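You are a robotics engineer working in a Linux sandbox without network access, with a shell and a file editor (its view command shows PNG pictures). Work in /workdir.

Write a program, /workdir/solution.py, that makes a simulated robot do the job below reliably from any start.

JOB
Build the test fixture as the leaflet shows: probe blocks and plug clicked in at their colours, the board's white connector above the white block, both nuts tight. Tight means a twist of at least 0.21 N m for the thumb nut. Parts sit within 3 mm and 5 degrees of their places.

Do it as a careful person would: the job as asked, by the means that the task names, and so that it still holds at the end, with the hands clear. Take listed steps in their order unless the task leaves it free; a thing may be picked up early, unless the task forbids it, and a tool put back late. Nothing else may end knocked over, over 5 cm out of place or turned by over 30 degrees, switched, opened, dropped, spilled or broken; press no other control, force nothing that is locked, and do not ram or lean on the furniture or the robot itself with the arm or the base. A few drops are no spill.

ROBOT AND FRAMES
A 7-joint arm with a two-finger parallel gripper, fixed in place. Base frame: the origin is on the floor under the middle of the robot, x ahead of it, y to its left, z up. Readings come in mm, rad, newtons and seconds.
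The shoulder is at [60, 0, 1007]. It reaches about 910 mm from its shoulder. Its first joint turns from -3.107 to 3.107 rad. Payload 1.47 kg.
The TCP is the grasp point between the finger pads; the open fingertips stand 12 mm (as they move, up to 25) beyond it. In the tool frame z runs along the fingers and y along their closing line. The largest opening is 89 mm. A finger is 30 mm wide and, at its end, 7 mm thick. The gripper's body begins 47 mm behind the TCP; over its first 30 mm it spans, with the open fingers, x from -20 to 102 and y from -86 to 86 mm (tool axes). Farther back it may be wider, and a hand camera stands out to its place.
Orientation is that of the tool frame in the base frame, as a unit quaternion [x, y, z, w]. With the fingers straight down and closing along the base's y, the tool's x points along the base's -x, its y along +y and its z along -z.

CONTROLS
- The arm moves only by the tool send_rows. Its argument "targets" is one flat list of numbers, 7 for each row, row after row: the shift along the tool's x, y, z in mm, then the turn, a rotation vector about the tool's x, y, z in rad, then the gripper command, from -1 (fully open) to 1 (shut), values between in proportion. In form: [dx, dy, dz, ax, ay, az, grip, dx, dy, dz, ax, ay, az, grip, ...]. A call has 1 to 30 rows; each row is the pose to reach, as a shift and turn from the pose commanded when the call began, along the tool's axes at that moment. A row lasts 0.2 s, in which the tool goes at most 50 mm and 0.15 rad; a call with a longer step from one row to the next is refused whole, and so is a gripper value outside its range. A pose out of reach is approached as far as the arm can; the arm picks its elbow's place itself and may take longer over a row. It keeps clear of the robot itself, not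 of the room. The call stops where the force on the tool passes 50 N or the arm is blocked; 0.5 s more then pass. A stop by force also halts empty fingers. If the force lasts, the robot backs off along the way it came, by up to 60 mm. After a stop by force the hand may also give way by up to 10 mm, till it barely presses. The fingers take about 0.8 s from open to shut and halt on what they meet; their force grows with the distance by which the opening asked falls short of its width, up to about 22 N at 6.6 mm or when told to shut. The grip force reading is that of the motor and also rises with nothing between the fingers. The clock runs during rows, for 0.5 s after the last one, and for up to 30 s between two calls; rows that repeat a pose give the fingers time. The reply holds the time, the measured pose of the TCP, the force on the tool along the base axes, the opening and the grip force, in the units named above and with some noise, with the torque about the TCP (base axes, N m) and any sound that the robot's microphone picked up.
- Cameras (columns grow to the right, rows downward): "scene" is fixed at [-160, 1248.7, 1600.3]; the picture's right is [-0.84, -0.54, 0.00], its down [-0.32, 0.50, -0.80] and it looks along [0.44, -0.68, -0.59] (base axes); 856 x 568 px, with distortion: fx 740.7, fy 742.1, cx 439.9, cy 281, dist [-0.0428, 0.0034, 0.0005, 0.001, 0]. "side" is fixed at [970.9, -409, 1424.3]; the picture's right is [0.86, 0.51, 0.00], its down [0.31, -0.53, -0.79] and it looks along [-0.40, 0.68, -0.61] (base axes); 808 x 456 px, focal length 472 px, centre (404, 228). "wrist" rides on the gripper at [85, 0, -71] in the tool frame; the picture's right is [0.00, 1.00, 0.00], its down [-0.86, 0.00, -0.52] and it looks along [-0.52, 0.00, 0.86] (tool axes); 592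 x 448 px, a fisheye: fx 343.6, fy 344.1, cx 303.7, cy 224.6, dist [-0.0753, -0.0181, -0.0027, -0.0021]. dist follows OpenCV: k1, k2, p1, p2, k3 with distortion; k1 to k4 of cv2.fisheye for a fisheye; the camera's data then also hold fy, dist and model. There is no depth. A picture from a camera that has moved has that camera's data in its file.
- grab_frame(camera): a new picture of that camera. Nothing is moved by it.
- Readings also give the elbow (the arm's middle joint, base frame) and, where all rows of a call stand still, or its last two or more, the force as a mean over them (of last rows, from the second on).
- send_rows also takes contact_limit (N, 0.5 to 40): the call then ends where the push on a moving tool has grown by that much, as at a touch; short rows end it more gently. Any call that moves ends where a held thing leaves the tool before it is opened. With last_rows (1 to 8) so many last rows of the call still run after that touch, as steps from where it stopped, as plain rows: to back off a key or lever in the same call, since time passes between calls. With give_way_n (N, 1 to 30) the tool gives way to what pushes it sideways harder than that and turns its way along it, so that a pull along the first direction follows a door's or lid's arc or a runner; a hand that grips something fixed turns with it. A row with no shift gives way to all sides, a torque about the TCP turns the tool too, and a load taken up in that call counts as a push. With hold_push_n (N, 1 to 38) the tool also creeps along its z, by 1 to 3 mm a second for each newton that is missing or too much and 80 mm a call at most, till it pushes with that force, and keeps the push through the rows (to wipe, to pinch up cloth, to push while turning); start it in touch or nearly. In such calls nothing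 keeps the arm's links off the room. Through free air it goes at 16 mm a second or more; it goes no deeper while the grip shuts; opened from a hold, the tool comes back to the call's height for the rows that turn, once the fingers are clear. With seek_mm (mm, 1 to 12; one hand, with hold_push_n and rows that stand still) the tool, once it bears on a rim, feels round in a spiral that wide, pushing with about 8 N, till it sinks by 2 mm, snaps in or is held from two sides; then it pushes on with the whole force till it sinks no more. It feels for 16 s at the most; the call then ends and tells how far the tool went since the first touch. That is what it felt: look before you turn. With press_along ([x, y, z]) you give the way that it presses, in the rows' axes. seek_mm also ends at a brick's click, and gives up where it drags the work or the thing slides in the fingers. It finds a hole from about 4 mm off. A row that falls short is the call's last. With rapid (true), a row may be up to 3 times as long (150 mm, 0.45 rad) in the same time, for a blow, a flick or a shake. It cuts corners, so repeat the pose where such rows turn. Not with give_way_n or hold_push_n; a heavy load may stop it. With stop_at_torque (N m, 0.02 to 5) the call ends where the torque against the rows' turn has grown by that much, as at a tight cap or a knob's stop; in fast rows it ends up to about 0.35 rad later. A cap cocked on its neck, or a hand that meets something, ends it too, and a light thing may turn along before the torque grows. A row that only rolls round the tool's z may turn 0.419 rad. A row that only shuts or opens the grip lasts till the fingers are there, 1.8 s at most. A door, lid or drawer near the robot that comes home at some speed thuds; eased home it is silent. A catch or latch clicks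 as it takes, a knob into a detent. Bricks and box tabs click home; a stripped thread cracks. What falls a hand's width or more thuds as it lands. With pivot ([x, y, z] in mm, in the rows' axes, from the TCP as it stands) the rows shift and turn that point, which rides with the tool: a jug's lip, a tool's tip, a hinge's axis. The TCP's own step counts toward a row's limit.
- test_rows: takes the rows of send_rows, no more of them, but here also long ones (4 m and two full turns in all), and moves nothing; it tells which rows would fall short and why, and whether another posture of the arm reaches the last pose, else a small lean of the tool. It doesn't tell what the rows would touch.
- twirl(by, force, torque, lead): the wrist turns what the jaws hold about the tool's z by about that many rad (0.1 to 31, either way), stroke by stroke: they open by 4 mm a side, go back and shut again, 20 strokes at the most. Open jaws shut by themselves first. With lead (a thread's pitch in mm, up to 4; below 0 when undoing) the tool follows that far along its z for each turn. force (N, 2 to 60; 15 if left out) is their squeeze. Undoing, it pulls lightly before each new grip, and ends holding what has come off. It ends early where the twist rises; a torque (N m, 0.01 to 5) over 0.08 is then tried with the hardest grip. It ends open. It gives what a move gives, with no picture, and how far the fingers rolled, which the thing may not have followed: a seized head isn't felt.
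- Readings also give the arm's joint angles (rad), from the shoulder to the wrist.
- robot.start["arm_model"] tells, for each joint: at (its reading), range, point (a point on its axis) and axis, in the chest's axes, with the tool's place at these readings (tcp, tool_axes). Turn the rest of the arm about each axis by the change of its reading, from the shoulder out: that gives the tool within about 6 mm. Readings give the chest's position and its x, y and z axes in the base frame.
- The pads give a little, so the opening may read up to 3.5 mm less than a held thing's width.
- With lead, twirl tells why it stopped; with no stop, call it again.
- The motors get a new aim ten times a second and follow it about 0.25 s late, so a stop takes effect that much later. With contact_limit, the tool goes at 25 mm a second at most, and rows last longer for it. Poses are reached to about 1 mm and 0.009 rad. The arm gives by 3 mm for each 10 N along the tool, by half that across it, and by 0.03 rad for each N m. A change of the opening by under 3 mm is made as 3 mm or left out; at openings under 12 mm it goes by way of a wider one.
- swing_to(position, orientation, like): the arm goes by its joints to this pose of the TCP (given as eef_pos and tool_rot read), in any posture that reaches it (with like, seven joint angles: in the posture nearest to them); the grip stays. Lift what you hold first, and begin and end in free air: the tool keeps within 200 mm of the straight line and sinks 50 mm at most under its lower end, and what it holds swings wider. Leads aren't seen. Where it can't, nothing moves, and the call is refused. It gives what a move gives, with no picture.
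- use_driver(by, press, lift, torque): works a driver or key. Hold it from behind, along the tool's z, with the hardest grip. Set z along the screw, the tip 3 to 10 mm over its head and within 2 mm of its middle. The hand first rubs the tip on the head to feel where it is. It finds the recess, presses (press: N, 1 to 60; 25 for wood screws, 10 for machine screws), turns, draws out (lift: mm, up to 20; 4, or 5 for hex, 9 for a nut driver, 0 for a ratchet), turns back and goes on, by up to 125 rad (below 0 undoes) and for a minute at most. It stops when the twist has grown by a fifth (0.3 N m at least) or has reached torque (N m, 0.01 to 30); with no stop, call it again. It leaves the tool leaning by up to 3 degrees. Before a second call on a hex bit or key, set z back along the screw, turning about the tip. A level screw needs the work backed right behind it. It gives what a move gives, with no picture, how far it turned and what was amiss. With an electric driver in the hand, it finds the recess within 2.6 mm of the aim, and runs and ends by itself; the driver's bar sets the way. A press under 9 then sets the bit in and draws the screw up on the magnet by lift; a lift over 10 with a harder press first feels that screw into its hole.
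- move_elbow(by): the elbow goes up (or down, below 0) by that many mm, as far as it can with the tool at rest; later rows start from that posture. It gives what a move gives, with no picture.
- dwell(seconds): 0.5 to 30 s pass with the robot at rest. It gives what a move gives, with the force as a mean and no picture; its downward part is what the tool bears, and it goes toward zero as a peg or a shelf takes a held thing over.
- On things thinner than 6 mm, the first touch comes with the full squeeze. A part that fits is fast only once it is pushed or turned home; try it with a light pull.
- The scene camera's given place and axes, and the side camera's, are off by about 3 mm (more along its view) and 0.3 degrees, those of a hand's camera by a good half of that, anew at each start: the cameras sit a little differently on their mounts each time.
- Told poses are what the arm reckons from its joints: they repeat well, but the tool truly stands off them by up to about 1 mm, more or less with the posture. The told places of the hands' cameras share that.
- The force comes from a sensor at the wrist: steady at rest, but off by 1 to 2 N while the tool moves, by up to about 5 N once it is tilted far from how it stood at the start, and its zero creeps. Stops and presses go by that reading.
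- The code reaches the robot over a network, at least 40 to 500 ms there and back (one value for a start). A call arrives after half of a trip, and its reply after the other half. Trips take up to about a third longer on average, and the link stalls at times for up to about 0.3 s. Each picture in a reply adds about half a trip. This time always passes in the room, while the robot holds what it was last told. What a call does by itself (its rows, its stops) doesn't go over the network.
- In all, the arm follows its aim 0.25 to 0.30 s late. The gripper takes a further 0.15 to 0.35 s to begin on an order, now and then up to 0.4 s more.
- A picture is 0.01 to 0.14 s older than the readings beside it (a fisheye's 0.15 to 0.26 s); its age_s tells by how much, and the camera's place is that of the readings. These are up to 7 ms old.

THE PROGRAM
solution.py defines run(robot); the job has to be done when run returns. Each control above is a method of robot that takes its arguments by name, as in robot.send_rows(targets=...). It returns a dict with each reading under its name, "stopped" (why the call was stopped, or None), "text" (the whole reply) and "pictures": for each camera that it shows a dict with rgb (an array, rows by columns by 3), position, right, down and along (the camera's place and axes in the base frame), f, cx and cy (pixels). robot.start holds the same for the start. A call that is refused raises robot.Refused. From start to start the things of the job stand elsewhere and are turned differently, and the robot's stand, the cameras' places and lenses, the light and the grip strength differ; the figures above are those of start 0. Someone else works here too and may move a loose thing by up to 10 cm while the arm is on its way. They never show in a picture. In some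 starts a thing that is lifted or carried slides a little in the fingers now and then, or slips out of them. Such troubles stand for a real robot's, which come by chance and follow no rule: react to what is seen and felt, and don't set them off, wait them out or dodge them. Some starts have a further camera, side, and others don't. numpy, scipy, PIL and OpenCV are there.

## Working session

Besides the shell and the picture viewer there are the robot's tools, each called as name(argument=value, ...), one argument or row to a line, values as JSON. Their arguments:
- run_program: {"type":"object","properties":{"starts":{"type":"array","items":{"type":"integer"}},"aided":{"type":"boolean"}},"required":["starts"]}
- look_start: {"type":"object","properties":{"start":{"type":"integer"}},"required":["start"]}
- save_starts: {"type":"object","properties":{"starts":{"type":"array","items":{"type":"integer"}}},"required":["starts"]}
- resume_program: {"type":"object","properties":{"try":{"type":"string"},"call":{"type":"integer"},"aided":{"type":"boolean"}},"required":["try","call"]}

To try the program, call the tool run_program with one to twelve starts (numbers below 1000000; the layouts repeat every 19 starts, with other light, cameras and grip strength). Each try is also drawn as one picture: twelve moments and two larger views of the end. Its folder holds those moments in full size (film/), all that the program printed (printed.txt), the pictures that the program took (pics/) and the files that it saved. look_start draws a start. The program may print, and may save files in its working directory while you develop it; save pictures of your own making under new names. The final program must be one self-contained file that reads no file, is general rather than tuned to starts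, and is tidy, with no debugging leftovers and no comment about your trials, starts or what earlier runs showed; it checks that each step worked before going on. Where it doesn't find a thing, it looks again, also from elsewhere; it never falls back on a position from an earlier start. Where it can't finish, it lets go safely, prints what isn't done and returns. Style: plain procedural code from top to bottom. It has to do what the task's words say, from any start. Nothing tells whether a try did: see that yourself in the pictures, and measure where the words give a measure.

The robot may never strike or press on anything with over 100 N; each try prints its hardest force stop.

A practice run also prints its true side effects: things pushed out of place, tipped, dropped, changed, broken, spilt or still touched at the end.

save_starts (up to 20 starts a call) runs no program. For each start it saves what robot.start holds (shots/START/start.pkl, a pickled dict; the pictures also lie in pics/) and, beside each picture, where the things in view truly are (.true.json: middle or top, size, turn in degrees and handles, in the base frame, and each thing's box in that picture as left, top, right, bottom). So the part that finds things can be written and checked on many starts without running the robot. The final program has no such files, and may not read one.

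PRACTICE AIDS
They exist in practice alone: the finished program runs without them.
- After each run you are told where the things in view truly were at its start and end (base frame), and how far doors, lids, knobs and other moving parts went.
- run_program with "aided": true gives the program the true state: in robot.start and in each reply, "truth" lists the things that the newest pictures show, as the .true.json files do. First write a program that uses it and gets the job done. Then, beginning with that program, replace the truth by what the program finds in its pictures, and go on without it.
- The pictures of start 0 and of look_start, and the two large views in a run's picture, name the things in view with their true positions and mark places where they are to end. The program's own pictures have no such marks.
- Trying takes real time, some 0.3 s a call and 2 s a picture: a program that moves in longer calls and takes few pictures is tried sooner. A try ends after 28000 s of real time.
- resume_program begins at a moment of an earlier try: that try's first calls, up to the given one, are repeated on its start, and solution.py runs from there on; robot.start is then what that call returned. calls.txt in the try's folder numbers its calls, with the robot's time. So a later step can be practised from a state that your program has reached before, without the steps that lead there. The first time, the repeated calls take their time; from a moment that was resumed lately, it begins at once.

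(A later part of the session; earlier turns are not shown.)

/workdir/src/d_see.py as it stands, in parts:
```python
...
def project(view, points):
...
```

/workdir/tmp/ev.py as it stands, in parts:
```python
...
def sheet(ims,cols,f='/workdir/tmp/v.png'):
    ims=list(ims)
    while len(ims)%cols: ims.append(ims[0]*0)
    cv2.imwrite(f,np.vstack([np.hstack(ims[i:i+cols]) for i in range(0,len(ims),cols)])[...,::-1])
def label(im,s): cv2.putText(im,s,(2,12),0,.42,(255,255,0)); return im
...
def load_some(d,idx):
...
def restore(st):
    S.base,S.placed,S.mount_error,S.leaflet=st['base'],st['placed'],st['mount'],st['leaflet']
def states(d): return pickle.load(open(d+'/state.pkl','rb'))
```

run_program(
  starts=[95,77,78,79,83,85,86,89],
  aided=true,
)

```text
start 95: the program ran to its end; ended at 1391 s after 673 calls; force stops 0; side effects: none; picture: runs/019_start95/film.png
truly, at the start (base frame, mm): fixture base middle [585.0, 359.0, 805.0], turned -3.0 degrees; brown carrier plate middle [754.0, 79.0, 756.0], turned -45.0 degrees; sample board middle [800.0, 178.0, 764.0], turned -45.0 degrees; clear pressure plate middle [436.0, 699.0, 757.0], turned -136.0 degrees; short brass spacer middle [423.0, 554.0, 751.0], turned 25.0 degrees; long black spacer middle [235.0, 506.0, 760.0], turned 98.0 degrees; locating pin middle [369.0, 433.0, 752.0], turned -165.0 degrees; short brass spacer middle [153.0, 478.0, 751.0], turned 83.0 degrees; long black spacer middle [385.0, 233.0, 760.0], turned -157.0 degrees; locating pin middle [303.0, 312.0, 752.0], turned -114.0 degrees; red probe block middle [279.0, 437.0, 759.0], turned -142.0 degrees; yellow probe block middle [416.0, 263.0, 759.0], turned -144.0 degrees; blue probe block middle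 [243.0, 670.0, 759.0], turned -94.0 degrees; white probe block middle [320.0, 366.0, 759.0], turned 4.0 degrees; orange coding plug middle [546.0, 116.0, 753.0], turned 38.0 degrees; thumb nut middle [668.0, -34.0, 748.0], turned -138.0 degrees
truly, at the end (base frame, mm): fixture base middle [585.0, 359.0, 805.0], turned -3.0 degrees; brown carrier plate middle [585.0, 359.0, 798.0], turned -4.0 degrees; sample board middle [586.0, 360.0, 824.0], turned -3.0 degrees; clear pressure plate middle [586.0, 360.0, 833.0], turned 176.0 degrees; short brass spacer middle [478.0, 366.0, 783.0], turned -70.0 degrees; long black spacer middle [477.0, 366.0, 822.0], turned 65.0 degrees; locating pin middle [503.0, 364.0, 807.0], turned 131.0 degrees; short brass spacer middle [694.0, 353.0, 783.0], turned -70.0 degrees; long black spacer middle [693.0, 353.0, 822.0], turned -160.0 degrees; locating pin middle [667.0, 354.0, 807.0], turned -163.0 degrees; red probe block middle [535.0, 362.0, 793.0], turned 177.0 degrees; yellow probe block middle [568.0, 360.0, 793.0], turned 177.0 degrees; blue probe block middle [602.0, 358.0, 793.0], turned -3.0 degrees; white probe block middle [636.0, 356.0, 793.0], turned 177.0 degrees; orange coding plug middle [495.0, 319.0, 787.0], turned -3.0 degrees; thumb nut middle [478.0, 366.0, 858.0], turned -122.0 degrees
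a nut did not run down to a tight seat; trying again
a nut did not run down to a tight seat; trying again
Stopped: a nut did not run down to a tight seat. Not done: nut
The hand could not be withdrawn: the arm stopped: fell short.
calls 673 pics 94 time 1390.9 real 1641

start 77: the program ran to its end; ended at 1014 s after 633 calls; force stops 0; side effects: none; picture: runs/019_start77/film.png
truly, at the start (base frame, mm): fixture base middle [549.0, 269.0, 805.0], turned -136.0 degrees; brown carrier plate middle [682.0, -107.0, 744.0], turned -35.0 degrees; sample board middle [800.0, 36.0, 764.0], turned -45.0 degrees; clear pressure plate middle [450.0, 589.0, 757.0], turned -58.0 degrees; short brass spacer middle [241.0, 580.0, 751.0], turned 141.0 degrees; long black spacer middle [133.0, 474.0, 760.0], turned 122.0 degrees; locating pin middle [676.0, 124.0, 752.0], turned -57.0 degrees; short brass spacer middle [193.0, 392.0, 751.0], turned -102.0 degrees; long black spacer middle [418.0, 274.0, 760.0], turned -32.0 degrees; locating pin middle [281.0, 303.0, 752.0], turned 26.0 degrees; red probe block middle [284.0, 371.0, 759.0], turned 100.0 degrees; yellow probe block middle [387.0, 192.0, 759.0], turned -38.0 degrees; blue probe block middle [247.0, 411.0, 759.0], turned -12.0 degrees; white probe block middle [352.0, 129.0, 759.0], turned 0.0 degrees; orange coding plug middle [611.0, 171.0, 753.0], turned 144.0 degrees; thumb nut middle [526.0, -14.0, 748.0], turned 52.0 degrees
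truly, at the end (base frame, mm): fixture base middle [549.0, 269.0, 805.0], turned -136.0 degrees; brown carrier plate middle [549.0, 269.0, 798.0], turned 44.0 degrees; sample board middle [549.0, 270.0, 824.0], turned -135.0 degrees; clear pressure plate middle [549.0, 269.0, 833.0], turned -136.0 degrees; short brass spacer middle [472.0, 194.0, 783.0], turned 80.0 degrees; long black spacer middle [627.0, 344.0, 822.0], turned 77.0 degrees; locating pin middle [491.0, 212.0, 807.0], turned 0.0 degrees; short brass spacer middle [627.0, 344.0, 783.0], turned 77.0 degrees; long black spacer middle [471.0, 194.0, 822.0], turned -38.0 degrees; locating pin middle [608.0, 327.0, 807.0], turned -1.0 degrees; red probe block middle [585.0, 304.0, 793.0], turned -136.0 degrees; yellow probe block middle [561.0, 281.0, 793.0], turned -136.0 degrees; blue probe block middle [536.0, 257.0, 793.0], turned 44.0 degrees; white probe block middle [512.0, 233.0, 793.0], turned 44.0 degrees; orange coding plug middle [580.0, 363.0, 787.0], turned -136.0 degrees; thumb nut middle [626.0, 344.0, 858.0], turned 53.0 degrees
a nut did not run down to a tight seat; trying again
a nut did not run down to a tight seat; trying again
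Stopped: a nut did not run down to a tight seat. Not done: nut, nut
calls 633 pics 90 time 1014.0 real 1395

start 78: the program ran to its end; ended at 1660 s after 1165 calls; force stops 0; side effects: none; picture: runs/019_start78/film.png
truly, at the start (base frame, mm): fixture base middle [525.0, 343.0, 805.0], turned 73.0 degrees; brown carrier plate middle [665.0, 114.0, 756.0], turned -45.0 degrees; sample board middle [757.0, 225.0, 758.0], turned 34.0 degrees; clear pressure plate middle [326.0, 633.0, 757.0], turned -45.0 degrees; short brass spacer middle [154.0, 596.0, 751.0], turned 78.0 degrees; long black spacer middle [427.0, 654.0, 760.0], turned 41.0 degrees; locating pin middle [307.0, 440.0, 752.0], turned 102.0 degrees; short brass spacer middle [230.0, 391.0, 751.0], turned -71.0 degrees; long black spacer middle [242.0, 280.0, 760.0], turned 144.0 degrees; locating pin middle [143.0, 637.0, 752.0], turned -170.0 degrees; red probe block middle [135.0, 427.0, 759.0], turned -67.0 degrees; yellow probe block middle [270.0, 338.0, 759.0], turned 60.0 degrees; blue probe block middle [96.0, 671.0, 759.0], turned 102.0 degrees; white probe block middle [354.0, 413.0, 759.0], turned -33.0 degrees; orange coding plug middle [440.0, 137.0, 753.0], turned 123.0 degrees; thumb nut middle [571.0, 13.0, 748.0], turned -2.0 degrees
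truly, at the end (base frame, mm): fixture base middle [525.0, 343.0, 805.0], turned 73.0 degrees; brown carrier plate middle [526.0, 343.0, 798.0], turned 73.0 degrees; sample board middle [757.0, 225.0, 758.0], turned 34.0 degrees; clear pressure plate middle [326.0, 633.0, 757.0], turned -45.0 degrees; short brass spacer middle [558.0, 447.0, 783.0], turned 137.0 degrees; long black spacer middle [427.0, 654.0, 760.0], turned 41.0 degrees; locating pin middle [233.0, 469.0, 747.0], turned 64.0 degrees; short brass spacer middle [493.0, 240.0, 783.0], turned -151.0 degrees; long black spacer middle [242.0, 280.0, 760.0], turned 144.0 degrees; locating pin middle [501.0, 265.0, 807.0], turned -172.0 degrees; red probe block middle [510.0, 294.0, 793.0], turned -107.0 degrees; yellow probe block middle [520.0, 327.0, 793.0], turned 73.0 degrees; blue probe block middle [530.0, 359.0, 793.0], turned -107.0 degrees; white probe block middle [541.0, 392.0, 793.0], turned -107.0 degrees; orange coding plug middle [543.0, 245.0, 787.0], turned 73.0 degrees; thumb nut middle [571.0, 13.0, 748.0], turned -2.0 degrees
the pin was not gripped as planned; trying again
the pin is no longer where it was; trying again
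the fingers met something on the way to the pin; trying again
no way to grip the pin was found; trying again
Stopped: no pin was found. Not done: pin, board, black spacer, black spacer, clear plate, nut, nut
calls 1165 pics 300 time 1659.5 real 1785

start 79: the program ran to its end; ended at 311 s after 228 calls; force stops 0; side effects: none; picture: runs/019_start79/film.png
truly, at the start (base frame, mm): fixture base middle [473.0, -259.0, 805.0], turned 97.0 degrees; brown carrier plate middle [436.0, -538.0, 756.0], turned -93.0 degrees; sample board middle [590.0, -550.0, 760.0], turned -106.0 degrees; clear pressure plate middle [613.0, 47.0, 757.0], turned 82.0 degrees; short brass spacer middle [445.0, 216.0, 751.0], turned 31.0 degrees; long black spacer middle [281.0, -248.0, 760.0], turned -6.0 degrees; locating pin middle [344.0, -366.0, 752.0], turned 130.0 degrees; short brass spacer middle [599.0, -161.0, 751.0], turned -34.0 degrees; long black spacer middle [492.0, 54.0, 766.0], turned 169.0 degrees; locating pin middle [511.0, 232.0, 752.0], turned -158.0 degrees; red probe block middle [415.0, -75.0, 759.0], turned -27.0 degrees; yellow probe block middle [345.0, -210.0, 759.0], turned 71.0 degrees; blue probe block middle [343.0, 129.0, 759.0], turned 116.0 degrees; white probe block middle [349.0, -47.0, 759.0], turned 11.0 degrees; orange coding plug middle [307.0, -478.0, 753.0], turned 130.0 degrees; thumb nut middle [363.0, -589.0, 748.0], turned -89.0 degrees
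truly, at the end (base frame, mm): fixture base middle [473.0, -259.0, 805.0], turned 97.0 degrees; brown carrier plate middle [436.0, -538.0, 756.0], turned -93.0 degrees; sample board middle [590.0, -550.0, 760.0], turned -106.0 degrees; clear pressure plate middle [613.0, 47.0, 757.0], turned 82.0 degrees; short brass spacer middle [445.0, 216.0, 751.0], turned 31.0 degrees; long black spacer middle [281.0, -248.0, 760.0], turned -6.0 degrees; locating pin middle [344.0, -366.0, 752.0], turned 130.0 degrees; short brass spacer middle [599.0, -161.0, 751.0], turned -34.0 degrees; long black spacer middle [492.0, 54.0, 766.0], turned 169.0 degrees; locating pin middle [511.0, 232.0, 752.0], turned -158.0 degrees; red probe block middle [472.0, -238.0, 799.0], turned 68.0 degrees; yellow probe block middle [345.0, -210.0, 759.0], turned 71.0 degrees; blue probe block middle [343.0, 129.0, 759.0], turned 116.0 degrees; white probe block middle [349.0, -47.0, 759.0], turned 11.0 degrees; orange coding plug middle [529.0, -341.0, 787.0], turned -83.0 degrees; thumb nut middle [363.0, -589.0, 748.0], turned -89.0 degrees
the red block slipped out of the fingers; trying again
Stopped: no red block was found. Not done: red block, yellow block, blue block, white block, brass spacer, brass spacer, carrier, pin, pin, board, black spacer, black spacer, clear plate, nut, nut
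calls 228 pics 60 time 311.1 real 391

start 83: the program ran to its end; ended at 1340 s after 703 calls; force stops 0; side effects: none; picture: runs/019_start83/film.png
truly, at the start (base frame, mm): fixture base middle [300.0, 506.0, 805.0], turned 0.0 degrees; brown carrier plate middle [570.0, 485.0, 756.0], turned 0.0 degrees; sample board middle [539.0, 601.0, 758.0], turned 17.0 degrees; clear pressure plate middle [0.0, 740.0, 757.0], turned -92.0 degrees; short brass spacer middle [81.0, 498.0, 757.0], turned 145.0 degrees; long black spacer middle [-9.0, 376.0, 760.0], turned -134.0 degrees; locating pin middle [182.0, 390.0, 752.0], turned -162.0 degrees; short brass spacer middle [67.0, 590.0, 751.0], turned 47.0 degrees; long black spacer middle [-67.0, 560.0, 760.0], turned 71.0 degrees; locating pin middle [274.0, 664.0, 752.0], turned -180.0 degrees; red probe block middle [-65.0, 328.0, 759.0], turned 22.0 degrees; yellow probe block middle [213.0, 317.0, 759.0], turned -119.0 degrees; blue probe block middle [54.0, 408.0, 759.0], turned 17.0 degrees; white probe block middle [30.0, 308.0, 759.0], turned -124.0 degrees; orange coding plug middle [534.0, 308.0, 753.0], turned 105.0 degrees; thumb nut middle [641.0, 355.0, 748.0], turned -46.0 degrees
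truly, at the end (base frame, mm): fixture base middle [300.0, 506.0, 805.0], turned 0.0 degrees; brown carrier plate middle [300.0, 506.0, 798.0], turned 0.0 degrees; sample board middle [299.0, 505.0, 824.0], turned 0.0 degrees; clear pressure plate middle [301.0, 506.0, 833.0], turned 0.0 degrees; short brass spacer middle [408.0, 506.0, 783.0], turned 161.0 degrees; long black spacer middle [409.0, 506.0, 822.0], turned -177.0 degrees; locating pin middle [217.0, 506.0, 807.0], turned 124.0 degrees; short brass spacer middle [192.0, 506.0, 783.0], turned 47.0 degrees; long black spacer middle [193.0, 506.0, 822.0], turned 43.0 degrees; locating pin middle [381.0, 506.0, 807.0], turned -119.0 degrees; red probe block middle [249.0, 506.0, 793.0], turned 0.0 degrees; yellow probe block middle [283.0, 506.0, 793.0], turned -180.0 degrees; blue probe block middle [317.0, 506.0, 793.0], turned -180.0 degrees; white probe block middle [351.0, 506.0, 793.0], turned 0.0 degrees; orange coding plug middle [212.0, 460.0, 787.0], turned 1.0 degrees; thumb nut middle [192.0, 506.0, 858.0], turned -27.0 degrees
the clear plate slipped out of the fingers; trying again
The fixture is built and both nuts are tight.
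calls 703 pics 105 time 1339.5 real 1669

start 85: the program ran to its end; ended at 1156 s after 658 calls; force stops 0; side effects: none; picture: runs/019_start85/film.png
truly, at the start (base frame, mm): fixture base middle [570.0, 358.0, 805.0], turned -45.0 degrees; brown carrier plate middle [736.0, 114.0, 756.0], turned -45.0 degrees; sample board middle [845.0, 179.0, 761.0], turned -78.0 degrees; clear pressure plate middle [353.0, 704.0, 757.0], turned 109.0 degrees; short brass spacer middle [216.0, 643.0, 751.0], turned 63.0 degrees; long black spacer middle [324.0, 333.0, 760.0], turned 40.0 degrees; locating pin middle [138.0, 617.0, 752.0], turned -164.0 degrees; short brass spacer middle [398.0, 332.0, 751.0], turned -166.0 degrees; long black spacer middle [505.0, 260.0, 760.0], turned -109.0 degrees; locating pin middle [482.0, 221.0, 752.0], turned 38.0 degrees; red probe block middle [363.0, 384.0, 759.0], turned -84.0 degrees; yellow probe block middle [313.0, 446.0, 759.0], turned -43.0 degrees; blue probe block middle [225.0, 472.0, 759.0], turned 64.0 degrees; white probe block middle [253.0, 410.0, 759.0], turned 119.0 degrees; orange coding plug middle [583.0, 197.0, 753.0], turned 78.0 degrees; thumb nut middle [602.0, 35.0, 748.0], turned 98.0 degrees
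truly, at the end (base frame, mm): fixture base middle [570.0, 358.0, 805.0], turned -45.0 degrees; brown carrier plate middle [570.0, 357.0, 798.0], turned -45.0 degrees; sample board middle [570.0, 358.0, 824.0], turned -45.0 degrees; clear pressure plate middle [570.0, 358.0, 833.0], turned -45.0 degrees; long black spacer middle [647.0, 282.0, 822.0], turned 24.0 degrees; locating pin middle [512.0, 415.0, 807.0], turned 75.0 degrees; short brass spacer middle [494.0, 434.0, 783.0], turned -158.0 degrees; long black spacer middle [494.0, 434.0, 822.0], turned -79.0 degrees; locating pin middle [628.0, 299.0, 807.0], turned -36.0 degrees; red probe block middle [534.0, 394.0, 793.0], turned 135.0 degrees; yellow probe block middle [558.0, 370.0, 793.0], turned 135.0 degrees; blue probe block middle [582.0, 346.0, 793.0], turned 135.0 degrees; white probe block middle [606.0, 322.0, 793.0], turned 135.0 degrees; orange coding plug middle [475.0, 388.0, 787.0], turned 135.0 degrees; thumb nut middle [646.0, 282.0, 858.0], turned 97.0 degrees; thumb nut middle [494.0, 434.0, 858.0], turned 157.0 degrees
The fixture is built and both nuts are tight.
calls 658 pics 95 time 1155.6 real 1482

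start 86: the program ran to its end; ended at 1525 s after 883 calls; force stops 0; side effects: none; picture: runs/019_start86/film.png
truly, at the start (base frame, mm): fixture base middle [478.0, -228.0, 805.0], turned 145.0 degrees; brown carrier plate middle [435.0, -507.0, 756.0], turned -86.0 degrees; sample board middle [541.0, -490.0, 764.0], turned -90.0 degrees; clear pressure plate middle [597.0, 107.0, 757.0], turned 82.0 degrees; short brass spacer middle [469.0, 256.0, 751.0], turned 45.0 degrees; long black spacer middle [408.0, 53.0, 760.0], turned -146.0 degrees; locating pin middle [471.0, -24.0, 758.0], turned 180.0 degrees; short brass spacer middle [350.0, 66.0, 751.0], turned -2.0 degrees; long black spacer middle [644.0, -122.0, 760.0], turned 157.0 degrees; locating pin middle [407.0, 280.0, 752.0], turned -66.0 degrees; red probe block middle [394.0, 116.0, 759.0], turned -5.0 degrees; yellow probe block middle [342.0, -48.0, 759.0], turned 122.0 degrees; blue probe block middle [514.0, 267.0, 759.0], turned -14.0 degrees; white probe block middle [298.0, 29.0, 759.0], turned -152.0 degrees; orange coding plug middle [309.0, -465.0, 753.0], turned 18.0 degrees; thumb nut middle [356.0, -525.0, 748.0], turned -57.0 degrees
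truly, at the end (base frame, mm): fixture base middle [478.0, -228.0, 805.0], turned 145.0 degrees; brown carrier plate middle [477.0, -228.0, 798.0], turned -35.0 degrees; sample board middle [477.0, -228.0, 824.0], turned 145.0 degrees; clear pressure plate middle [478.0, -228.0, 833.0], turned 145.0 degrees; short brass spacer middle [567.0, -290.0, 783.0], turned -14.0 degrees; long black spacer middle [390.0, -167.0, 822.0], turned -177.0 degrees; short brass spacer middle [389.0, -166.0, 783.0], turned -27.0 degrees; long black spacer middle [566.0, -290.0, 822.0], turned -103.0 degrees; locating pin middle [545.0, -275.0, 807.0], turned -139.0 degrees; red probe block middle [520.0, -258.0, 793.0], turned 145.0 degrees; yellow probe block middle [492.0, -238.0, 793.0], turned 144.0 degrees; blue probe block middle [464.0, -218.0, 793.0], turned -35.0 degrees; white probe block middle [436.0, -199.0, 793.0], turned 144.0 degrees; orange coding plug middle [577.0, -242.0, 788.0], turned 145.0 degrees; thumb nut middle [389.0, -166.0, 858.0], turned -41.0 degrees; thumb nut middle [566.0, -290.0, 858.0], turned 82.0 degrees
the clear plate slipped out of the fingers; trying again
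the clear plate slipped out of the fingers; trying again
the clear plate slipped out of the fingers; trying again
The fixture is built and both nuts are tight.
calls 883 pics 150 time 1525.4 real 1742

start 89: the program ran to its end; ended at 1189 s after 693 calls; force stops 0; side effects: none; picture: runs/019_start89/film.png
truly, at the start (base frame, mm): fixture base middle [467.0, -203.0, 805.0], turned -27.0 degrees; brown carrier plate middle [451.0, -475.0, 756.0], turned -93.0 degrees; sample board middle [541.0, -490.0, 764.0], turned -90.0 degrees; clear pressure plate middle [647.0, 130.0, 757.0], turned -165.0 degrees; short brass spacer middle [294.0, 78.0, 751.0], turned -1.0 degrees; long black spacer middle [425.0, 148.0, 760.0], turned -43.0 degrees; locating pin middle [592.0, -17.0, 752.0], turned 70.0 degrees; short brass spacer middle [558.0, 250.0, 751.0], turned 58.0 degrees; long black spacer middle [373.0, 13.0, 760.0], turned 83.0 degrees; locating pin middle [451.0, 260.0, 752.0], turned 57.0 degrees; red probe block middle [313.0, 24.0, 759.0], turned 41.0 degrees; yellow probe block middle [381.0, -48.0, 759.0], turned -133.0 degrees; blue probe block middle [336.0, 173.0, 759.0], turned 48.0 degrees; white probe block middle [383.0, 60.0, 759.0], turned 21.0 degrees; orange coding plug middle [347.0, -441.0, 753.0], turned -128.0 degrees; thumb nut middle [287.0, -560.0, 748.0], turned -4.0 degrees
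truly, at the end (base frame, mm): fixture base middle [467.0, -203.0, 805.0], turned -27.0 degrees; brown carrier plate middle [467.0, -204.0, 798.0], turned -27.0 degrees; sample board middle [467.0, -205.0, 824.0], turned -28.0 degrees; clear pressure plate middle [466.0, -204.0, 833.0], turned 153.0 degrees; short brass spacer middle [563.0, -254.0, 783.0], turned -88.0 degrees; long black spacer middle [562.0, -253.0, 822.0], turned -89.0 degrees; locating pin middle [540.0, -242.0, 807.0], turned -2.0 degrees; short brass spacer middle [371.0, -153.0, 783.0], turned 27.0 degrees; long black spacer middle [371.0, -154.0, 822.0], turned 53.0 degrees; red probe block middle [422.0, -180.0, 793.0], turned -28.0 degrees; yellow probe block middle [452.0, -196.0, 793.0], turned 153.0 degrees; blue probe block middle [482.0, -211.0, 793.0], turned 153.0 degrees; white probe block middle [512.0, -227.0, 793.0], turned 153.0 degrees; orange coding plug middle [368.0, -204.0, 787.0], turned 153.0 degrees; thumb nut middle [563.0, -253.0, 858.0], turned 8.0 degrees; thumb nut middle [371.0, -154.0, 858.0], turned 91.0 degrees
a nut did not run down to a tight seat; trying again
a nut did not run down to a tight seat; trying again
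Stopped: a nut did not run down to a tight seat. Not done: nut
calls 693 pics 96 time 1189.1 real 1580
```

```bash
cd /workdir; python tmp/logs.py runs/019_start* | cut -c1-210
```

```text
runs/019_start77 [631 1012s] !! build_in a nut did not ru presses 10 inhand 15
   yellow block: [155 226s] press part [-17.73 -0.37 21.2 ] F [-9.4 -5.3 24.7] w 33.9 snap
   yellow block: [156 227s] press part [-17.71 -0.34 21.2 ] F [ 3.2 1.8 -0.1] w 33.9 
   blue block: [190 273s] press part [16.78 -0.05 21.02] F [-10.8 -5.2 24.2] w 33.9 snap
   blue block: [191 274s] press part [16.78 -0.05 21.02] F [0.3 2.2 1.6] w 33.9 
   white block: [227 316s] press part [51.06 -0.15 21.22] F [-11.4 -4.9 24.4] w 33.9 snap
   white block: [228 317s] press part [51.1 -0.21 21.22] F [ 0.5 2.4 -0.5] w 33.9 
   board: [446 611s] press part [ 2.33 1.05 51.68] F [6.3 4.2 6.2] w 22.1 
   nut: [603 861s] twirl [626.3 344.2 884. ] [-0.1, 0.0, 0.1] [0.0, 0.0, 0.01] None None {'fingers rolled': 18.675}
   nut: [604 924s] twirl [625.9 344.1 882.4] [0.4, 0.2, -0.1] [-0.02, 0.08, 0.02] None None {'fingers rolled': 15.708}
   nut: [605 958s] twirl [626.1 344.2 882.9] [0.3, -0.1, 0.1] [0.03, 0.05, 0.01] the twist at the wrist rose to the torque asked for None {'fingers rolled': 3.595}
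   nut: [609 963s] !! tighten a nut did not run down to a tight seat
   nut: [616 983s] twirl [625.5 343.7 887.4] [-0.1, -0.2, 0.0] [0.03, -0.01, 0.0] the twist at the wrist rose to the torque asked for None {'fingers rolled': 0.349}
   nut: [620 988s] !! tighten a nut did not run down to a tight seat
   nut: [627 1007s] twirl [625.7 343.9 887.5] [0.3, 0.2, 0.5] [-0.03, 0.06, 0.02] the twist at the wrist rose to the torque asked for None {'fingers rolled': 0.017}
   nut: [631 1012s] !! tighten a nut did not run down to a tight seat
   nut: [631 1012s] !! build_in a nut did not run down to a tight seat
runs/019_start78 [1163 1656s] look [704. 238.] 2 presses 8 inhand 9
   yellow block: [146 227s] press part [-16.89 -0.1 21.14] F [-10.7 -6.6 24.8] w 34.0 snap
   yellow block: [147 229s] press part [-16.91 -0.13 21.14] F [-1.9 1.5 2.1] w 34.0 
   blue block: [184 287s] press part [17.69 -0.15 21.11] F [-12.3 -5.6 24.9] w 34.0 snap
   blue block: [185 289s] press part [17.62 -0.13 21.1 ] F [-2. 1.7 2.2] w 34.0 
   white block: [223 350s] press part [51.97 0.03 21.07] F [-11.8 -7.2 23.9] w 34.0 snap
   white block: [224 352s] press part [51.87 0.05 21.07] F [-1.1 2.3 0.2] w 34.0 
   pin: [396 612s] !! take the pin was not gripped as planned
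   pin: [472 708s] survey 11
   pin: [510 765s] !! travel the arm stopped on its way: fell short
   pin: [521 778s] !! travel the arm stopped on its way: fell short
   pin: [560 830s] survey 10
   pin: [603 890s] !! take the pin is no longer where it was
   pin: [645 946s] survey 11
   pin: [714 1037s] survey 10
   pin: [720 1048s] plan None
   pin: [753 1094s] survey 10
   pin: [753 1094s] free spot [ 62. 598. 740.]
   pin: [753 1094s] plan cost 8.9 w 14/30 tip [ 8. -0. -4.5] lean 23 spin 0.6 t 4.0
   pin: [765 1117s] !! take the fingers met something on the way to the pin
   pin: [847 1222s] survey 11
   pin: [886 1280s] !! travel the arm stopped on its way: fell short
   pin: [897 1294s] !! travel the arm stopped on its way: fell short
   pin: [934 1344s] survey 10
   pin: [953 1370s] plan None
   pin: [985 1415s] survey 10
runs/019_start79 [226 308s] look [588. 757.] 2 presses 1 inhand 1
   plug: [87 117s] inhand err [-1.11 0.49 4.26] tilt 0/1 dyaw -0.2 
   red block: [118 162s] !! reply thud stopped in row 15: the held thing left the tool
   red block: [118 162s] !! travel the red block slipped out of the fingers
   red block: [118 162s] !! insert the red block slipped out of the fingers
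   red block: [168 229s] survey 11
   red block: [218 292s] survey 11
runs/019_start83 [701 1337s] == done nut presses 8 inhand 16
   plug: [81 134s] !! travel the arm stopped on its way: fell short
   plug: [89 144s] !! travel the arm stopped on its way: fell short
   red block: [115 182s] press part [-51.39 -0.09 21.31] F [ -4.3 -12.9 24.6] w 34.0 snap
   red block: [116 184s] press part [-51.39 -0.15 21.31] F [ 0.4 -1.2 2.3] w 34.0 
   yellow block: [153 234s] press part [-17.58 0.21 21.43] F [ -5.9 -12.9 24.4] w 34.0 snap
   yellow block: [154 236s] press part [-17.58 0.11 21.43] F [-1.5 -2.1 0.6] w 34.0 
   blue block: [189 290s] press part [16.82 -0.13 21.61] F [ -5.5 -12.1 24.8] w 34.0 snap
   blue block: [190 292s] press part [16.82 -0.2 21.61] F [ 0.3 -0.8 2.5] w 34.0 
   clear plate: [539 792s] !! reply None stopped in row 6: the held thing left the tool
   clear plate: [539 792s] !! travel the clear plate slipped out of the fingers
   clear plate: [539 792s] !! insert the clear plate slipped out of the fingers
   clear plate: [565 826s] survey 6
   nut: [641 1003s] twirl [191.8 506. 884.2] [1.3, -1.5, 0.9] [0.19, 0.17, -0.01] None None {'fingers rolled': 18.5}
   nut: [642 1067s] twirl [192.2 504.4 881.4] [1.2, -1.2, 0.7] [0.14, 0.17, 0.0] None None {'fingers rolled': 15.533}
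   nut: [643 1103s] twirl [191.5 505.9 881.4] [1.3, -1.5, 0.7] [0.19, 0.19, -0.01] the twist at the wrist rose to the torque asked for None {'fingers rolled': 4.032}
   nut: [647 1108s] tighten None
   nut: [693 1231s] twirl [407.7 506.1 883.4] [1.2, -1.5, 0.8] [0.2, 0.19, -0.02] None None {'fingers rolled': 18.5}
   nut: [694 1295s] twirl [407.1 506. 879.9] [1.4, -0.9, 0.9] [0.1, 0.2, -0.01] None None {'fingers rolled': 15.708}
   nut: [695 1330s] twirl [407.6 506. 878.6] [1.4, -1.4, 0.7] [0.16, 0.2, -0.01] the twist at the wrist rose to the torque asked for None {'fingers rolled': 3.578}
   nut: [699 1335s] tighten None
runs/019_start85 [656 1152s] == done nut presses 8 inhand 16
   red block: [116 162s] press part [-51.88 0.36 21.38] F [-11.1 -7.4 25. ] w 34.0 snap
   red block: [117 164s] press part [-51.86 0.26 21.38] F [ 0.8 2.4 -0.2] w 34.0 
   blue block: [189 264s] press part [17.34 0.43 21.45] F [-12.8 -8.2 25.2] w 34.0 snap
   blue block: [190 266s] press part [17.4 0.39 21.45] F [-0.7 0.3 0. ] w 34.0 
   white block: [225 310s] press part [51.34 0.41 21.19] F [-12. -7. 25.2] w 34.0 snap
   white block: [226 312s] press part [51.34 0.27 21.29] F [2.5 1.2 0. ] w 34.0 
   nut: [572 742s] refit [-0.01 0.06 0.05] err [ 31.55 -54.83 0.08] tilt 0/0 dyaw 0.0 hover 0.92
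   nut: [601 840s] twirl [493.2 434.2 885.3] [-0.1, 1.0, 0.8] [-0.14, -0.02, 0.02] None None {'fingers rolled': 18.675}
   nut: [602 902s] twirl [493.2 434.4 881.4] [-0.3, 1.0, 1.0] [-0.13, -0.06, 0.02] None None {'fingers rolled': 15.708}
   nut: [603 935s] twirl [493.5 434.2 880.8] [-0.1, 1.1, 0.6] [-0.15, -0.04, 0.01] the twist at the wrist rose to the torque asked for None {'fingers rolled': 3.438}
   nut: [607 940s] tighten None
   nut: [648 1050s] twirl [646.6 281.5 884.1] [-0.1, 1.4, 0.9] [-0.21, -0.03, 0.01] None None {'fingers rolled': 18.675}
   nut: [649 1112s] twirl [646. 281.3 880.9] [-0.1, 1.5, 0.9] [-0.21, -0.03, 0.01] None None {'fingers rolled': 15.708}
   nut: [650 1146s] twirl [646.5 281.6 880. ] [-0.1, 1.4, 0.7] [-0.2, -0.03, 0.0] the twist at the wrist rose to the torque asked for None {'fingers rolled': 3.613}
   nut: [654 1151s] tighten None
runs/019_start86 [881 1523s] == done nut presses 6 inhand 16
   plug: [72 108s] refit [0.23 0.42 0.36] err [0.8 2.41 0.44] tilt 0/0 dyaw 0.1 hover 0.97
   red block: [126 192s] press part [-52.88 -0.1 21.28] F [-9.1 4.2 23.9] w 34.0 snap
   red block: [127 194s] press part [-52.77 -0.14 21.38] F [ 2.3 -2.2 -0.3] w 34.0 
   blue block: [194 286s] inhand err [-1.29 2.04 0.31] tilt 0/0 dyaw -0.2 
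   brass spacer: [258 370s] refit [-0.18 -0.17 0.49] err [-2.19 0.41 0.56] tilt 0/0 dyaw 0.0 hover 0.98
   brass spacer: [291 420s] refit [-0.17 -0.23 0.39] err [-2.01 0.3 0.39] tilt 0/0 dyaw 0.0 hover 0.92
   carrier: [329 472s] refit [0.17 0.03 0.1 ] err [0.61 2.01 0.17] tilt 1/0 dyaw -0.3 hover 0.71
   pin: [369 528s] refit [-0.03 -0.33 0.08] err [-2.1 0.02 0.61] tilt 0/0 dyaw 0.0 hover 0.98
   pin: [469 650s] survey 12
   pin: [529 733s] survey 10
   clear plate: [695 960s] !! move the clear plate slipped out of the fingers
   clear plate: [695 960s] !! travel the clear plate slipped out of the fingers
   clear plate: [695 960s] !! insert the clear plate slipped out of the fingers
   clear plate: [711 984s] !! reply None stopped in row 3: the held thing left the tool
   clear plate: [711 984s] !! move the clear plate slipped out of the fingers
   clear plate: [711 984s] !! take the clear plate slipped out of the fingers
   clear plate: [732 1014s] !! reply None stopped in row 4: the held thing left the tool
   clear plate: [732 1014s] !! travel the clear plate slipped out of the fingers
   clear plate: [732 1014s] !! insert the clear plate slipped out of the fingers
   nut: [791 1090s] refit [0.19 0.11 0.03] err [-55.5 -8.47 -0. ] tilt 0/0 dyaw 0.0 hover 0.96
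   nut: [820 1194s] twirl [ 566.4 -288.6 882.9] [0.4, -0.1, -0.3] [0.0, 0.08, -0.01] None None {'fingers rolled': 19.024}
   nut: [821 1256s] twirl [ 565.9 -289. 879.7] [0.4, -0.1, -0.3] [0.0, 0.08, -0.01] None None {'fingers rolled': 15.708}
   nut: [822 1290s] twirl [ 566.6 -289.5 878.9] [0.3, 0.1, -0.3] [-0.03, 0.07, -0.01] the twist at the wrist rose to the torque asked for None {'fingers rolled': 3.176}
   nut: [826 1295s] tighten None
   nut: [873 1417s] twirl [ 389.6 -165.4 882.3] [0.1, 0.1, -0.1] [-0.02, 0.03, -0.02] None None {'fingers rolled': 18.5}
runs/019_start89 [691 1187s] !! build_in a nut did not ru presses 9 inhand 16
   blue block: [198 255s] press part [17.34 0.05 21.41] F [-8.7 1.2 23.9] w 34.0 snap
   blue block: [199 257s] press part [17.28 0.05 21.41] F [ 2.6 -0.5 1.7] w 34.0 
   white block: [235 304s] press part [51.14 0.08 21.54] F [-11.3 1.9 24.7] w 34.0 snap
   white block: [236 306s] press part [51.12 -0.01 21.64] F [-0.5 0.6 2.3] w 34.0 
   nut: [581 725s] refit [ 0.07 -0.02 -0.05] err [56.52 56.13 -0.11] tilt 0/0 dyaw 0.0 hover 0.94
   nut: [610 820s] twirl [ 370.3 -153.9 882.2] [0.2, 0.1, -1.0] [-0.04, 0.05, -0.03] None None {'fingers rolled': 18.5}
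   nut: [611 881s] twirl [ 370.5 -153.9 879.7] [0.2, 0.1, -0.8] [-0.04, 0.04, -0.02] None None {'fingers rolled': 15.708}
   nut: [612 916s] twirl [ 370.8 -153.8 878.8] [0.4, -0.4, -1.0] [0.04, 0.06, -0.01] the twist at the wrist rose to the torque asked for None {'fingers rolled': 3.613}
   nut: [616 920s] tighten None
   nut: [663 1037s] twirl [ 562.6 -253.4 884.7] [0.0, 0.2, -0.9] [-0.05, 0.0, -0.01] None None {'fingers rolled': 19.024}
   nut: [664 1100s] twirl [ 562.4 -253.1 883. ] [0.3, -0.1, -1.0] [-0.02, 0.05, -0.02] None None {'fingers rolled': 15.708}
   nut: [665 1136s] twirl [ 562.3 -253. 883.2] [0.1, 0.0, -0.6] [-0.03, 0.01, -0.01] the twist at the wrist rose to the torque asked for None {'fingers rolled': 3.368}
   nut: [669 1140s] !! tighten a nut did not run down to a tight seat
   nut: [676 1159s] twirl [ 563. -253.7 886.3] [0.0, 0.1, -0.9] [-0.05, 0.0, -0.02] the twist at the wrist rose to the torque asked for None {'fingers rolled': 0.017}
   nut: [680 1164s] !! tighten a nut did not run down to a tight seat
   nut: [687 1183s] twirl [ 562.5 -253.4 886.7] [0.3, -0.2, -0.7] [-0.01, 0.04, -0.02] the twist at the wrist rose to the torque asked for None {'fingers rolled': 0.017}
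   nut: [691 1187s] !! tighten a nut did not run down to a tight seat
   nut: [691 1187s] !! build_in a nut did not run down to a tight seat
runs/019_start95 [673 1391s] !! move the arm stopped: fel presses 13 inhand 16
   red block: [111 182s] press part [-51.17 -0.43 21.59] F [-12.1 -9.3 26.2] w 33.9 snap
   red block: [112 184s] press part [-51.17 -0.53 21.69] F [ 0.3 -0.2 0. ] w 33.9 
   blue block: [182 292s] press part [16.93 -0.38 21.33] F [-12.5 -9.8 25.6] w 33.9 snap
   blue block: [183 294s] press part [16.93 -0.38 21.33] F [ 0.2 -0.3 -0.1] w 33.9 
   white block: [220 353s] press part [51.79 -0.1 22.54] F [-12.8 -9.3 24.9] w 33.9 
   white block: [221 355s] press part [51.69 -0.13 22.84] F [ 0.5 -0.4 0. ] w 33.9 
   white block: [222 358s] press part [51.77 -0.36 21.24] F [-16.8 -11.5 31.1] w 33.9 snap
   white block: [223 360s] press part [51.74 -0.46 21.24] F [-2.2 -3.1 1.4] w 33.9 
   brass spacer: [295 486s] press part [108.53 0.33 27.51] F [ 0.6 -1.5 0.1] w 17.7 
   nut: [593 993s] twirl [477.5 366. 882. ] [0.0, -0.4, -0.6] [0.05, 0.02, 0.0] None None {'fingers rolled': 18.5}
   nut: [594 1056s] twirl [477.5 366.1 879.4] [0.2, -0.5, -0.3] [0.07, 0.03, 0.0] None None {'fingers rolled': 15.708}
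   nut: [595 1092s] twirl [477.8 366.4 879. ] [-0.1, -0.5, -0.2] [0.06, 0.0, 0.0] the twist at the wrist rose to the torque asked for None {'fingers rolled': 3.595}
   nut: [599 1098s] tighten None
   nut: [643 1230s] twirl [690.9 351.8 885.9] [-0.2, -0.5, -0.5] [0.07, -0.04, 0.01] None None {'fingers rolled': 18.5}
   nut: [644 1294s] twirl [691. 352. 885.7] [-0.3, -0.2, -0.6] [0.03, -0.05, 0.0] None None {'fingers rolled': 15.708}
   nut: [645 1330s] twirl [691.1 352.3 884.5] [-0.3, -0.1, -0.8] [0.0, -0.06, -0.01] the twist at the wrist rose to the torque asked for None {'fingers rolled': 3.595}
   nut: [649 1335s] !! tighten a nut did not run down to a tight seat
   nut: [656 1356s] twirl [691.1 351.9 886.5] [-0.6, 0.1, -0.5] [-0.03, -0.09, -0.01] the twist at the wrist rose to the torque asked for None {'fingers rolled': 0.017}
   nut: [660 1362s] !! tighten a nut did not run down to a tight seat
   nut: [667 1383s] twirl [691.5 352. 887.2] [-0.2, -0.2, -0.6] [0.03, -0.02, 0.0] the twist at the wrist rose to the torque asked for None {'fingers rolled': 0.017}
   nut: [671 1388s] !! tighten a nut did not run down to a tight seat
   nut: [671 1388s] !! build_in a nut did not run down to a tight seat
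   nut: [673 1391s] !! move the arm stopped: fell short
plug          seen min (0.88, 1.6) maxoff 1.6 hover min 0.95
red block     seen min (0.88, 0.6) maxoff 0.7 hover min 0.91
yellow block  seen min (0.91, 0.8) maxoff 0.8 hover min 0.93
blue block    seen min (0.79, 0.4) maxoff 0.7 hover min 0.9
white block   seen min (0.64, 0.3) maxoff 0.8 hover min 0.91
brass spacer  seen min (0.8, 0.4) maxoff 1.0 hover min 0.59
carrier       seen min (0.74, 0.5) maxoff 1.1 hover min 0.71
pin           seen min (0.32, 1.0) maxoff 1.1 hover min 0.39
board         seen min (0.63, 1.1) maxoff 1.1 hover min 0.56
black spacer  seen min (0.65, 0.2) maxoff 0.8 hover min 0.97
clear plate   seen min (0.8, 0.3) maxoff 3.6 hover min 0.89
nut           seen min (0.9, 0.1) maxoff 0.7 hover min 0.85
```

```bash
cd /workdir && for s in 95 77 89 83; do echo "== $s"; grep -E "twirl|round nut|tighten" runs/019_start$s/log.txt | sed -E 's/ +/ /g' | cut -c1-230; done
```

```text
== 95
[585 917s] round nut [477.45 366.51 886.96] lean 0.0
[593 993s] twirl [477.5 366. 882. ] [0.0, -0.4, -0.6] [0.05, 0.02, 0.0] None None {'fingers rolled': 18.5}
[594 1056s] twirl [477.5 366.1 879.4] [0.2, -0.5, -0.3] [0.07, 0.03, 0.0] None None {'fingers rolled': 15.708}
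[595 1092s] twirl [477.8 366.4 879. ] [-0.1, -0.5, -0.2] [0.06, 0.0, 0.0] the twist at the wrist rose to the torque asked for None {'fingers rolled': 3.595}
[599 1098s] tighten None
[636 1156s] round nut [691.39 352.4 886.87] lean 5.7
[643 1230s] twirl [690.9 351.8 885.9] [-0.2, -0.5, -0.5] [0.07, -0.04, 0.01] None None {'fingers rolled': 18.5}
[644 1294s] twirl [691. 352. 885.7] [-0.3, -0.2, -0.6] [0.03, -0.05, 0.0] None None {'fingers rolled': 15.708}
[645 1330s] twirl [691.1 352.3 884.5] [-0.3, -0.1, -0.8] [0.0, -0.06, -0.01] the twist at the wrist rose to the torque asked for None {'fingers rolled': 3.595}
[649 1335s] !! tighten a nut did not run down to a tight seat
[649 1335s] round nut [691.39 352.4 886.87] lean 5.7
[656 1356s] twirl [691.1 351.9 886.5] [-0.6, 0.1, -0.5] [-0.03, -0.09, -0.01] the twist at the wrist rose to the torque asked for None {'fingers rolled': 0.017}
[660 1362s] !! tighten a nut did not run down to a tight seat
[660 1362s] round nut [691.39 352.4 886.87] lean 5.7
[667 1383s] twirl [691.5 352. 887.2] [-0.2, -0.2, -0.6] [0.03, -0.02, 0.0] the twist at the wrist rose to the torque asked for None {'fingers rolled': 0.017}
[671 1388s] !! tighten a nut did not run down to a tight seat
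== 77
[595 788s] round nut [625.87 343.56 886.95] lean 0.0
[603 861s] twirl [626.3 344.2 884. ] [-0.1, 0.0, 0.1] [0.0, 0.0, 0.01] None None {'fingers rolled': 18.675}
[604 924s] twirl [625.9 344.1 882.4] [0.4, 0.2, -0.1] [-0.02, 0.08, 0.02] None None {'fingers rolled': 15.708}
[605 958s] twirl [626.1 344.2 882.9] [0.3, -0.1, 0.1] [0.03, 0.05, 0.01] the twist at the wrist rose to the torque asked for None {'fingers rolled': 3.595}
[609 963s] !! tighten a nut did not run down to a tight seat
[609 963s] round nut [625.87 343.56 886.95] lean 0.0
[616 983s] twirl [625.5 343.7 887.4] [-0.1, -0.2, 0.0] [0.03, -0.01, 0.0] the twist at the wrist rose to the torque asked for None {'fingers rolled': 0.349}
[620 988s] !! tighten a nut did not run down to a tight seat
[620 988s] round nut [625.87 343.56 886.95] lean 0.0
[627 1007s] twirl [625.7 343.9 887.5] [0.3, 0.2, 0.5] [-0.03, 0.06, 0.02] the twist at the wrist rose to the torque asked for None {'fingers rolled': 0.017}
[631 1012s] !! tighten a nut did not run down to a tight seat
== 89
[602 749s] round nut [ 370.79 -154.02 886.97] lean 0.0
[610 820s] twirl [ 370.3 -153.9 882.2] [0.2, 0.1, -1.0] [-0.04, 0.05, -0.03] None None {'fingers rolled': 18.5}
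[611 881s] twirl [ 370.5 -153.9 879.7] [0.2, 0.1, -0.8] [-0.04, 0.04, -0.02] None None {'fingers rolled': 15.708}
[612 916s] twirl [ 370.8 -153.8 878.8] [0.4, -0.4, -1.0] [0.04, 0.06, -0.01] the twist at the wrist rose to the torque asked for None {'fingers rolled': 3.613}
[616 920s] tighten None
[655 964s] round nut [ 562.51 -253.51 886.97] lean 0.0
[663 1037s] twirl [ 562.6 -253.4 884.7] [0.0, 0.2, -0.9] [-0.05, 0.0, -0.01] None None {'fingers rolled': 19.024}
[664 1100s] twirl [ 562.4 -253.1 883. ] [0.3, -0.1, -1.0] [-0.02, 0.05, -0.02] None None {'fingers rolled': 15.708}
[665 1136s] twirl [ 562.3 -253. 883.2] [0.1, 0.0, -0.6] [-0.03, 0.01, -0.01] the twist at the wrist rose to the torque asked for None {'fingers rolled': 3.368}
[669 1140s] !! tighten a nut did not run down to a tight seat
[669 1140s] round nut [ 562.51 -253.51 886.97] lean 0.0
[676 1159s] twirl [ 563. -253.7 886.3] [0.0, 0.1, -0.9] [-0.05, 0.0, -0.02] the twist at the wrist rose to the torque asked for None {'fingers rolled': 0.017}
[680 1164s] !! tighten a nut did not run down to a tight seat
[680 1164s] round nut [ 562.51 -253.51 886.97] lean 0.0
[687 1183s] twirl [ 562.5 -253.4 886.7] [0.3, -0.2, -0.7] [-0.01, 0.04, -0.02] the twist at the wrist rose to the torque asked for None {'fingers rolled': 0.017}
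[691 1187s] !! tighten a nut did not run down to a tight seat
== 83
[633 931s] round nut [192. 506.14 886.97] lean 0.0
[641 1003s] twirl [191.8 506. 884.2] [1.3, -1.5, 0.9] [0.19, 0.17, -0.01] None None {'fingers rolled': 18.5}
[642 1067s] twirl [192.2 504.4 881.4] [1.2, -1.2, 0.7] [0.14, 0.17, 0.0] None None {'fingers rolled': 15.533}
[643 1103s] twirl [191.5 505.9 881.4] [1.3, -1.5, 0.7] [0.19, 0.19, -0.01] the twist at the wrist rose to the torque asked for None {'fingers rolled': 4.032}
[647 1108s] tighten None
[684 1157s] round nut [408. 505.96 886.98] lean 0.0
[693 1231s] twirl [407.7 506.1 883.4] [1.2, -1.5, 0.8] [0.2, 0.19, -0.02] None None {'fingers rolled': 18.5}
[694 1295s] twirl [407.1 506. 879.9] [1.4, -0.9, 0.9] [0.1, 0.2, -0.01] None None {'fingers rolled': 15.708}
[695 1330s] twirl [407.6 506. 878.6] [1.4, -1.4, 0.7] [0.16, 0.2, -0.01] the twist at the wrist rose to the torque asked for None {'fingers rolled': 3.578}
[699 1335s] tighten None
```

```bash
cd /workdir && grep -n -A14 "\[38[0-9] " runs/019_start78/log.txt | sed -E 's/ +/ /g' | cut -c1-170 | head -24; cat > tmp/t23.py <<'E'
from ev import *
def crop(v,p,half=45,size=300):
    uv=project(v,np.array([[p]]))[0,0]; lo=np.clip(uv-half,0,np.array(v.image.shape[1::-1])-2*half).astype(int)
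    return cv2.resize(v.image[lo[1]:lo[1]+2*half,lo[0]:lo[0]+2*half].clip(0,255).astype(np.uint8),(size,size),interpolation=cv2.INTER_CUBIC)
if __name__=='__main__':
    ims=[]
    d='runs/019_start78'; restore(states(d)[0])
    D=load_some(d,lambda k,m:380<m['call']<470 and m['cam']=='wrist')
    for x in D:
        P=[(t['centre'],t['tilt']) for t in x['truth'] or [] if t['name']=='locating pin']
        print(x['call'],x['tag'],P)
        P=[p for p,_ in P if p[2]<790]
        if P and len(ims)<5: ims.append(label(crop(x['v'],P[0],40,260),f"{x['call']} {x['tag']}"))
    d='runs/019_start79'; restore(states(d)[0])
    D=load_some(d,lambda k,m:118<m['call']<140 and m['cam']=='wrist')
    for x in D[:5]:
        print(x['call'],[t for t in x['truth'] if t['name']=='red probe block'])
        ims.append(label(crop(x['v'],[472,-238,799],60,260),f"{x['call']} {x['tag']}"))
    sheet(ims,5)
E
python tmp/t23.py
```

```text
104:[383 595s] look [306. 440.] 2
105:[383 595s] located pin [307.02 439.75 752.52] err [ 0.02 -0.25 0.52] tilt 0/0 dyaw 0.0
106:[383 595s] plan cost 2.4 w 14/30 tip [ 0. 0. -3.] lean 0 spin -0.0 t 0.2
107-[391 604s] refit [-0.08 -0.17 0.15] err [-0.07 -0.42 0.67] tilt 0/0 dyaw 0.0 hover 0.99
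108-[394 609s] feel left -0.7 F [-0.3 0.1 0. ] w 30.4 
109-[396 612s] !! take the pin was not gripped as planned
110-[404 622s] look [307. 440.] 2
111-[411 630s] look [233. 468.] 2
112-[417 639s] look [789. 152.] 2
113-[423 647s] look [807. 267.] 2
114-[429 654s] look [704. 237.] 2
115-[435 660s] look [789. 152.] 2
116-[472 708s] survey 11
117-[478 718s] look [807. 269.] 2
118-[484 725s] look [788. 153.] 2
119-[490 733s] look [807. 266.] 2
120-[496 740s] look [704. 237.] 2
383 look pin [([307.0, 440.0, 752.0], 0), ([501.0, 265.0, 807.0], 0)]
391 hover pin [([307.0, 440.0, 752.0], 0), ([501.0, 265.0, 807.0], 0)]
400 look pin [([233.0, 469.0, 747.0], 90), ([501.0, 265.0, 807.0], 0)]
404 look pin [([233.0, 469.0, 747.0], 90), ([501.0, 265.0, 807.0], 0)]
407 look pin [([233.0, 469.0, 747.0], 90), ([501.0, 265.0, 807.0], 0)]
411 look pin [([233.0, 469.0, 747.0], 90), ([501.0, 265.0, 807.0], 0)]
414 look pin [([233.0, 469.0, 747.0], 90), ([501.0, 265.0, 807.0], 0)]
417 look pin [([233.0, 469.0, 747.0], 90), ([501.0, 265.0, 807.0], 0)]
420 look pin [([233.0, 469.0, 747.0], 90), ([501.0, 265.0, 807.0], 0)]
423 look pin [([233.0, 469.0, 747.0], 90), ([501.0, 265.0, 807.0], 0)]
426 look pin [([233.0, 469.0, 747.0], 90), ([501.0, 265.0, 807.0], 0)]
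429 look pin [([233.0, 469.0, 747.0], 90), ([501.0, 265.0, 807.0], 0)]
432 look pin [([233.0, 469.0, 747.0], 90), ([501.0, 265.0, 807.0], 0)]
435 look pin [([233.0, 469.0, 747.0], 90), ([501.0, 265.0, 807.0], 0)]
439 survey [([233.0, 469.0, 747.0], 90), ([501.0, 265.0, 807.0], 0)]
442 survey [([233.0, 469.0, 747.0], 90), ([501.0, 265.0, 807.0], 0)]
445 survey [([233.0, 469.0, 747.0], 90), ([501.0, 265.0, 807.0], 0)]
448 survey [([233.0, 469.0, 747.0], 90), ([501.0, 265.0, 807.0], 0)]
451 survey [([233.0, 469.0, 747.0], 90), ([501.0, 265.0, 807.0], 0)]
455 survey [([233.0, 469.0, 747.0], 90), ([501.0, 265.0, 807.0], 0)]
459 survey [([233.0, 469.0, 747.0], 90), ([501.0, 265.0, 807.0], 0)]
463 survey [([233.0, 469.0, 747.0], 90), ([501.0, 265.0, 807.0], 0)]
466 survey [([233.0, 469.0, 747.0], 90), ([501.0, 265.0, 807.0], 0)]
469 survey [([233.0, 469.0, 747.0], 90), ([501.0, 265.0, 807.0], 0)]
121 [{'name': 'red probe block', 'centre': [472.0, -238.0, 799.0], 'size': [24.0, 34.0, 38.0], 'yaw': 68.0, 'tilt': 11, 'foot_top_z': [778.0, 821.0]}]
124 [{'name': 'red probe block', 'centre': [472.0, -238.0, 799.0], 'size': [24.0, 34.0, 38.0], 'yaw': 68.0, 'tilt': 11, 'foot_top_z': [778.0, 821.0]}]
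128 [{'name': 'red probe block', 'centre': [472.0, -238.0, 799.0], 'size': [24.0, 34.0, 38.0], 'yaw': 68.0, 'tilt': 11, 'foot_top_z': [778.0, 821.0]}]
131 [{'name': 'red probe block', 'centre': [472.0, -238.0, 799.0], 'size': [24.0, 34.0, 38.0], 'yaw': 68.0, 'tilt': 11, 'foot_top_z': [778.0, 821.0]}]
136 [{'name': 'red probe block', 'centre': [472.0, -238.0, 799.0], 'size': [24.0, 34.0, 38.0], 'yaw': 68.0, 'tilt': 11, 'foot_top_z': [778.0, 821.0]}]
```

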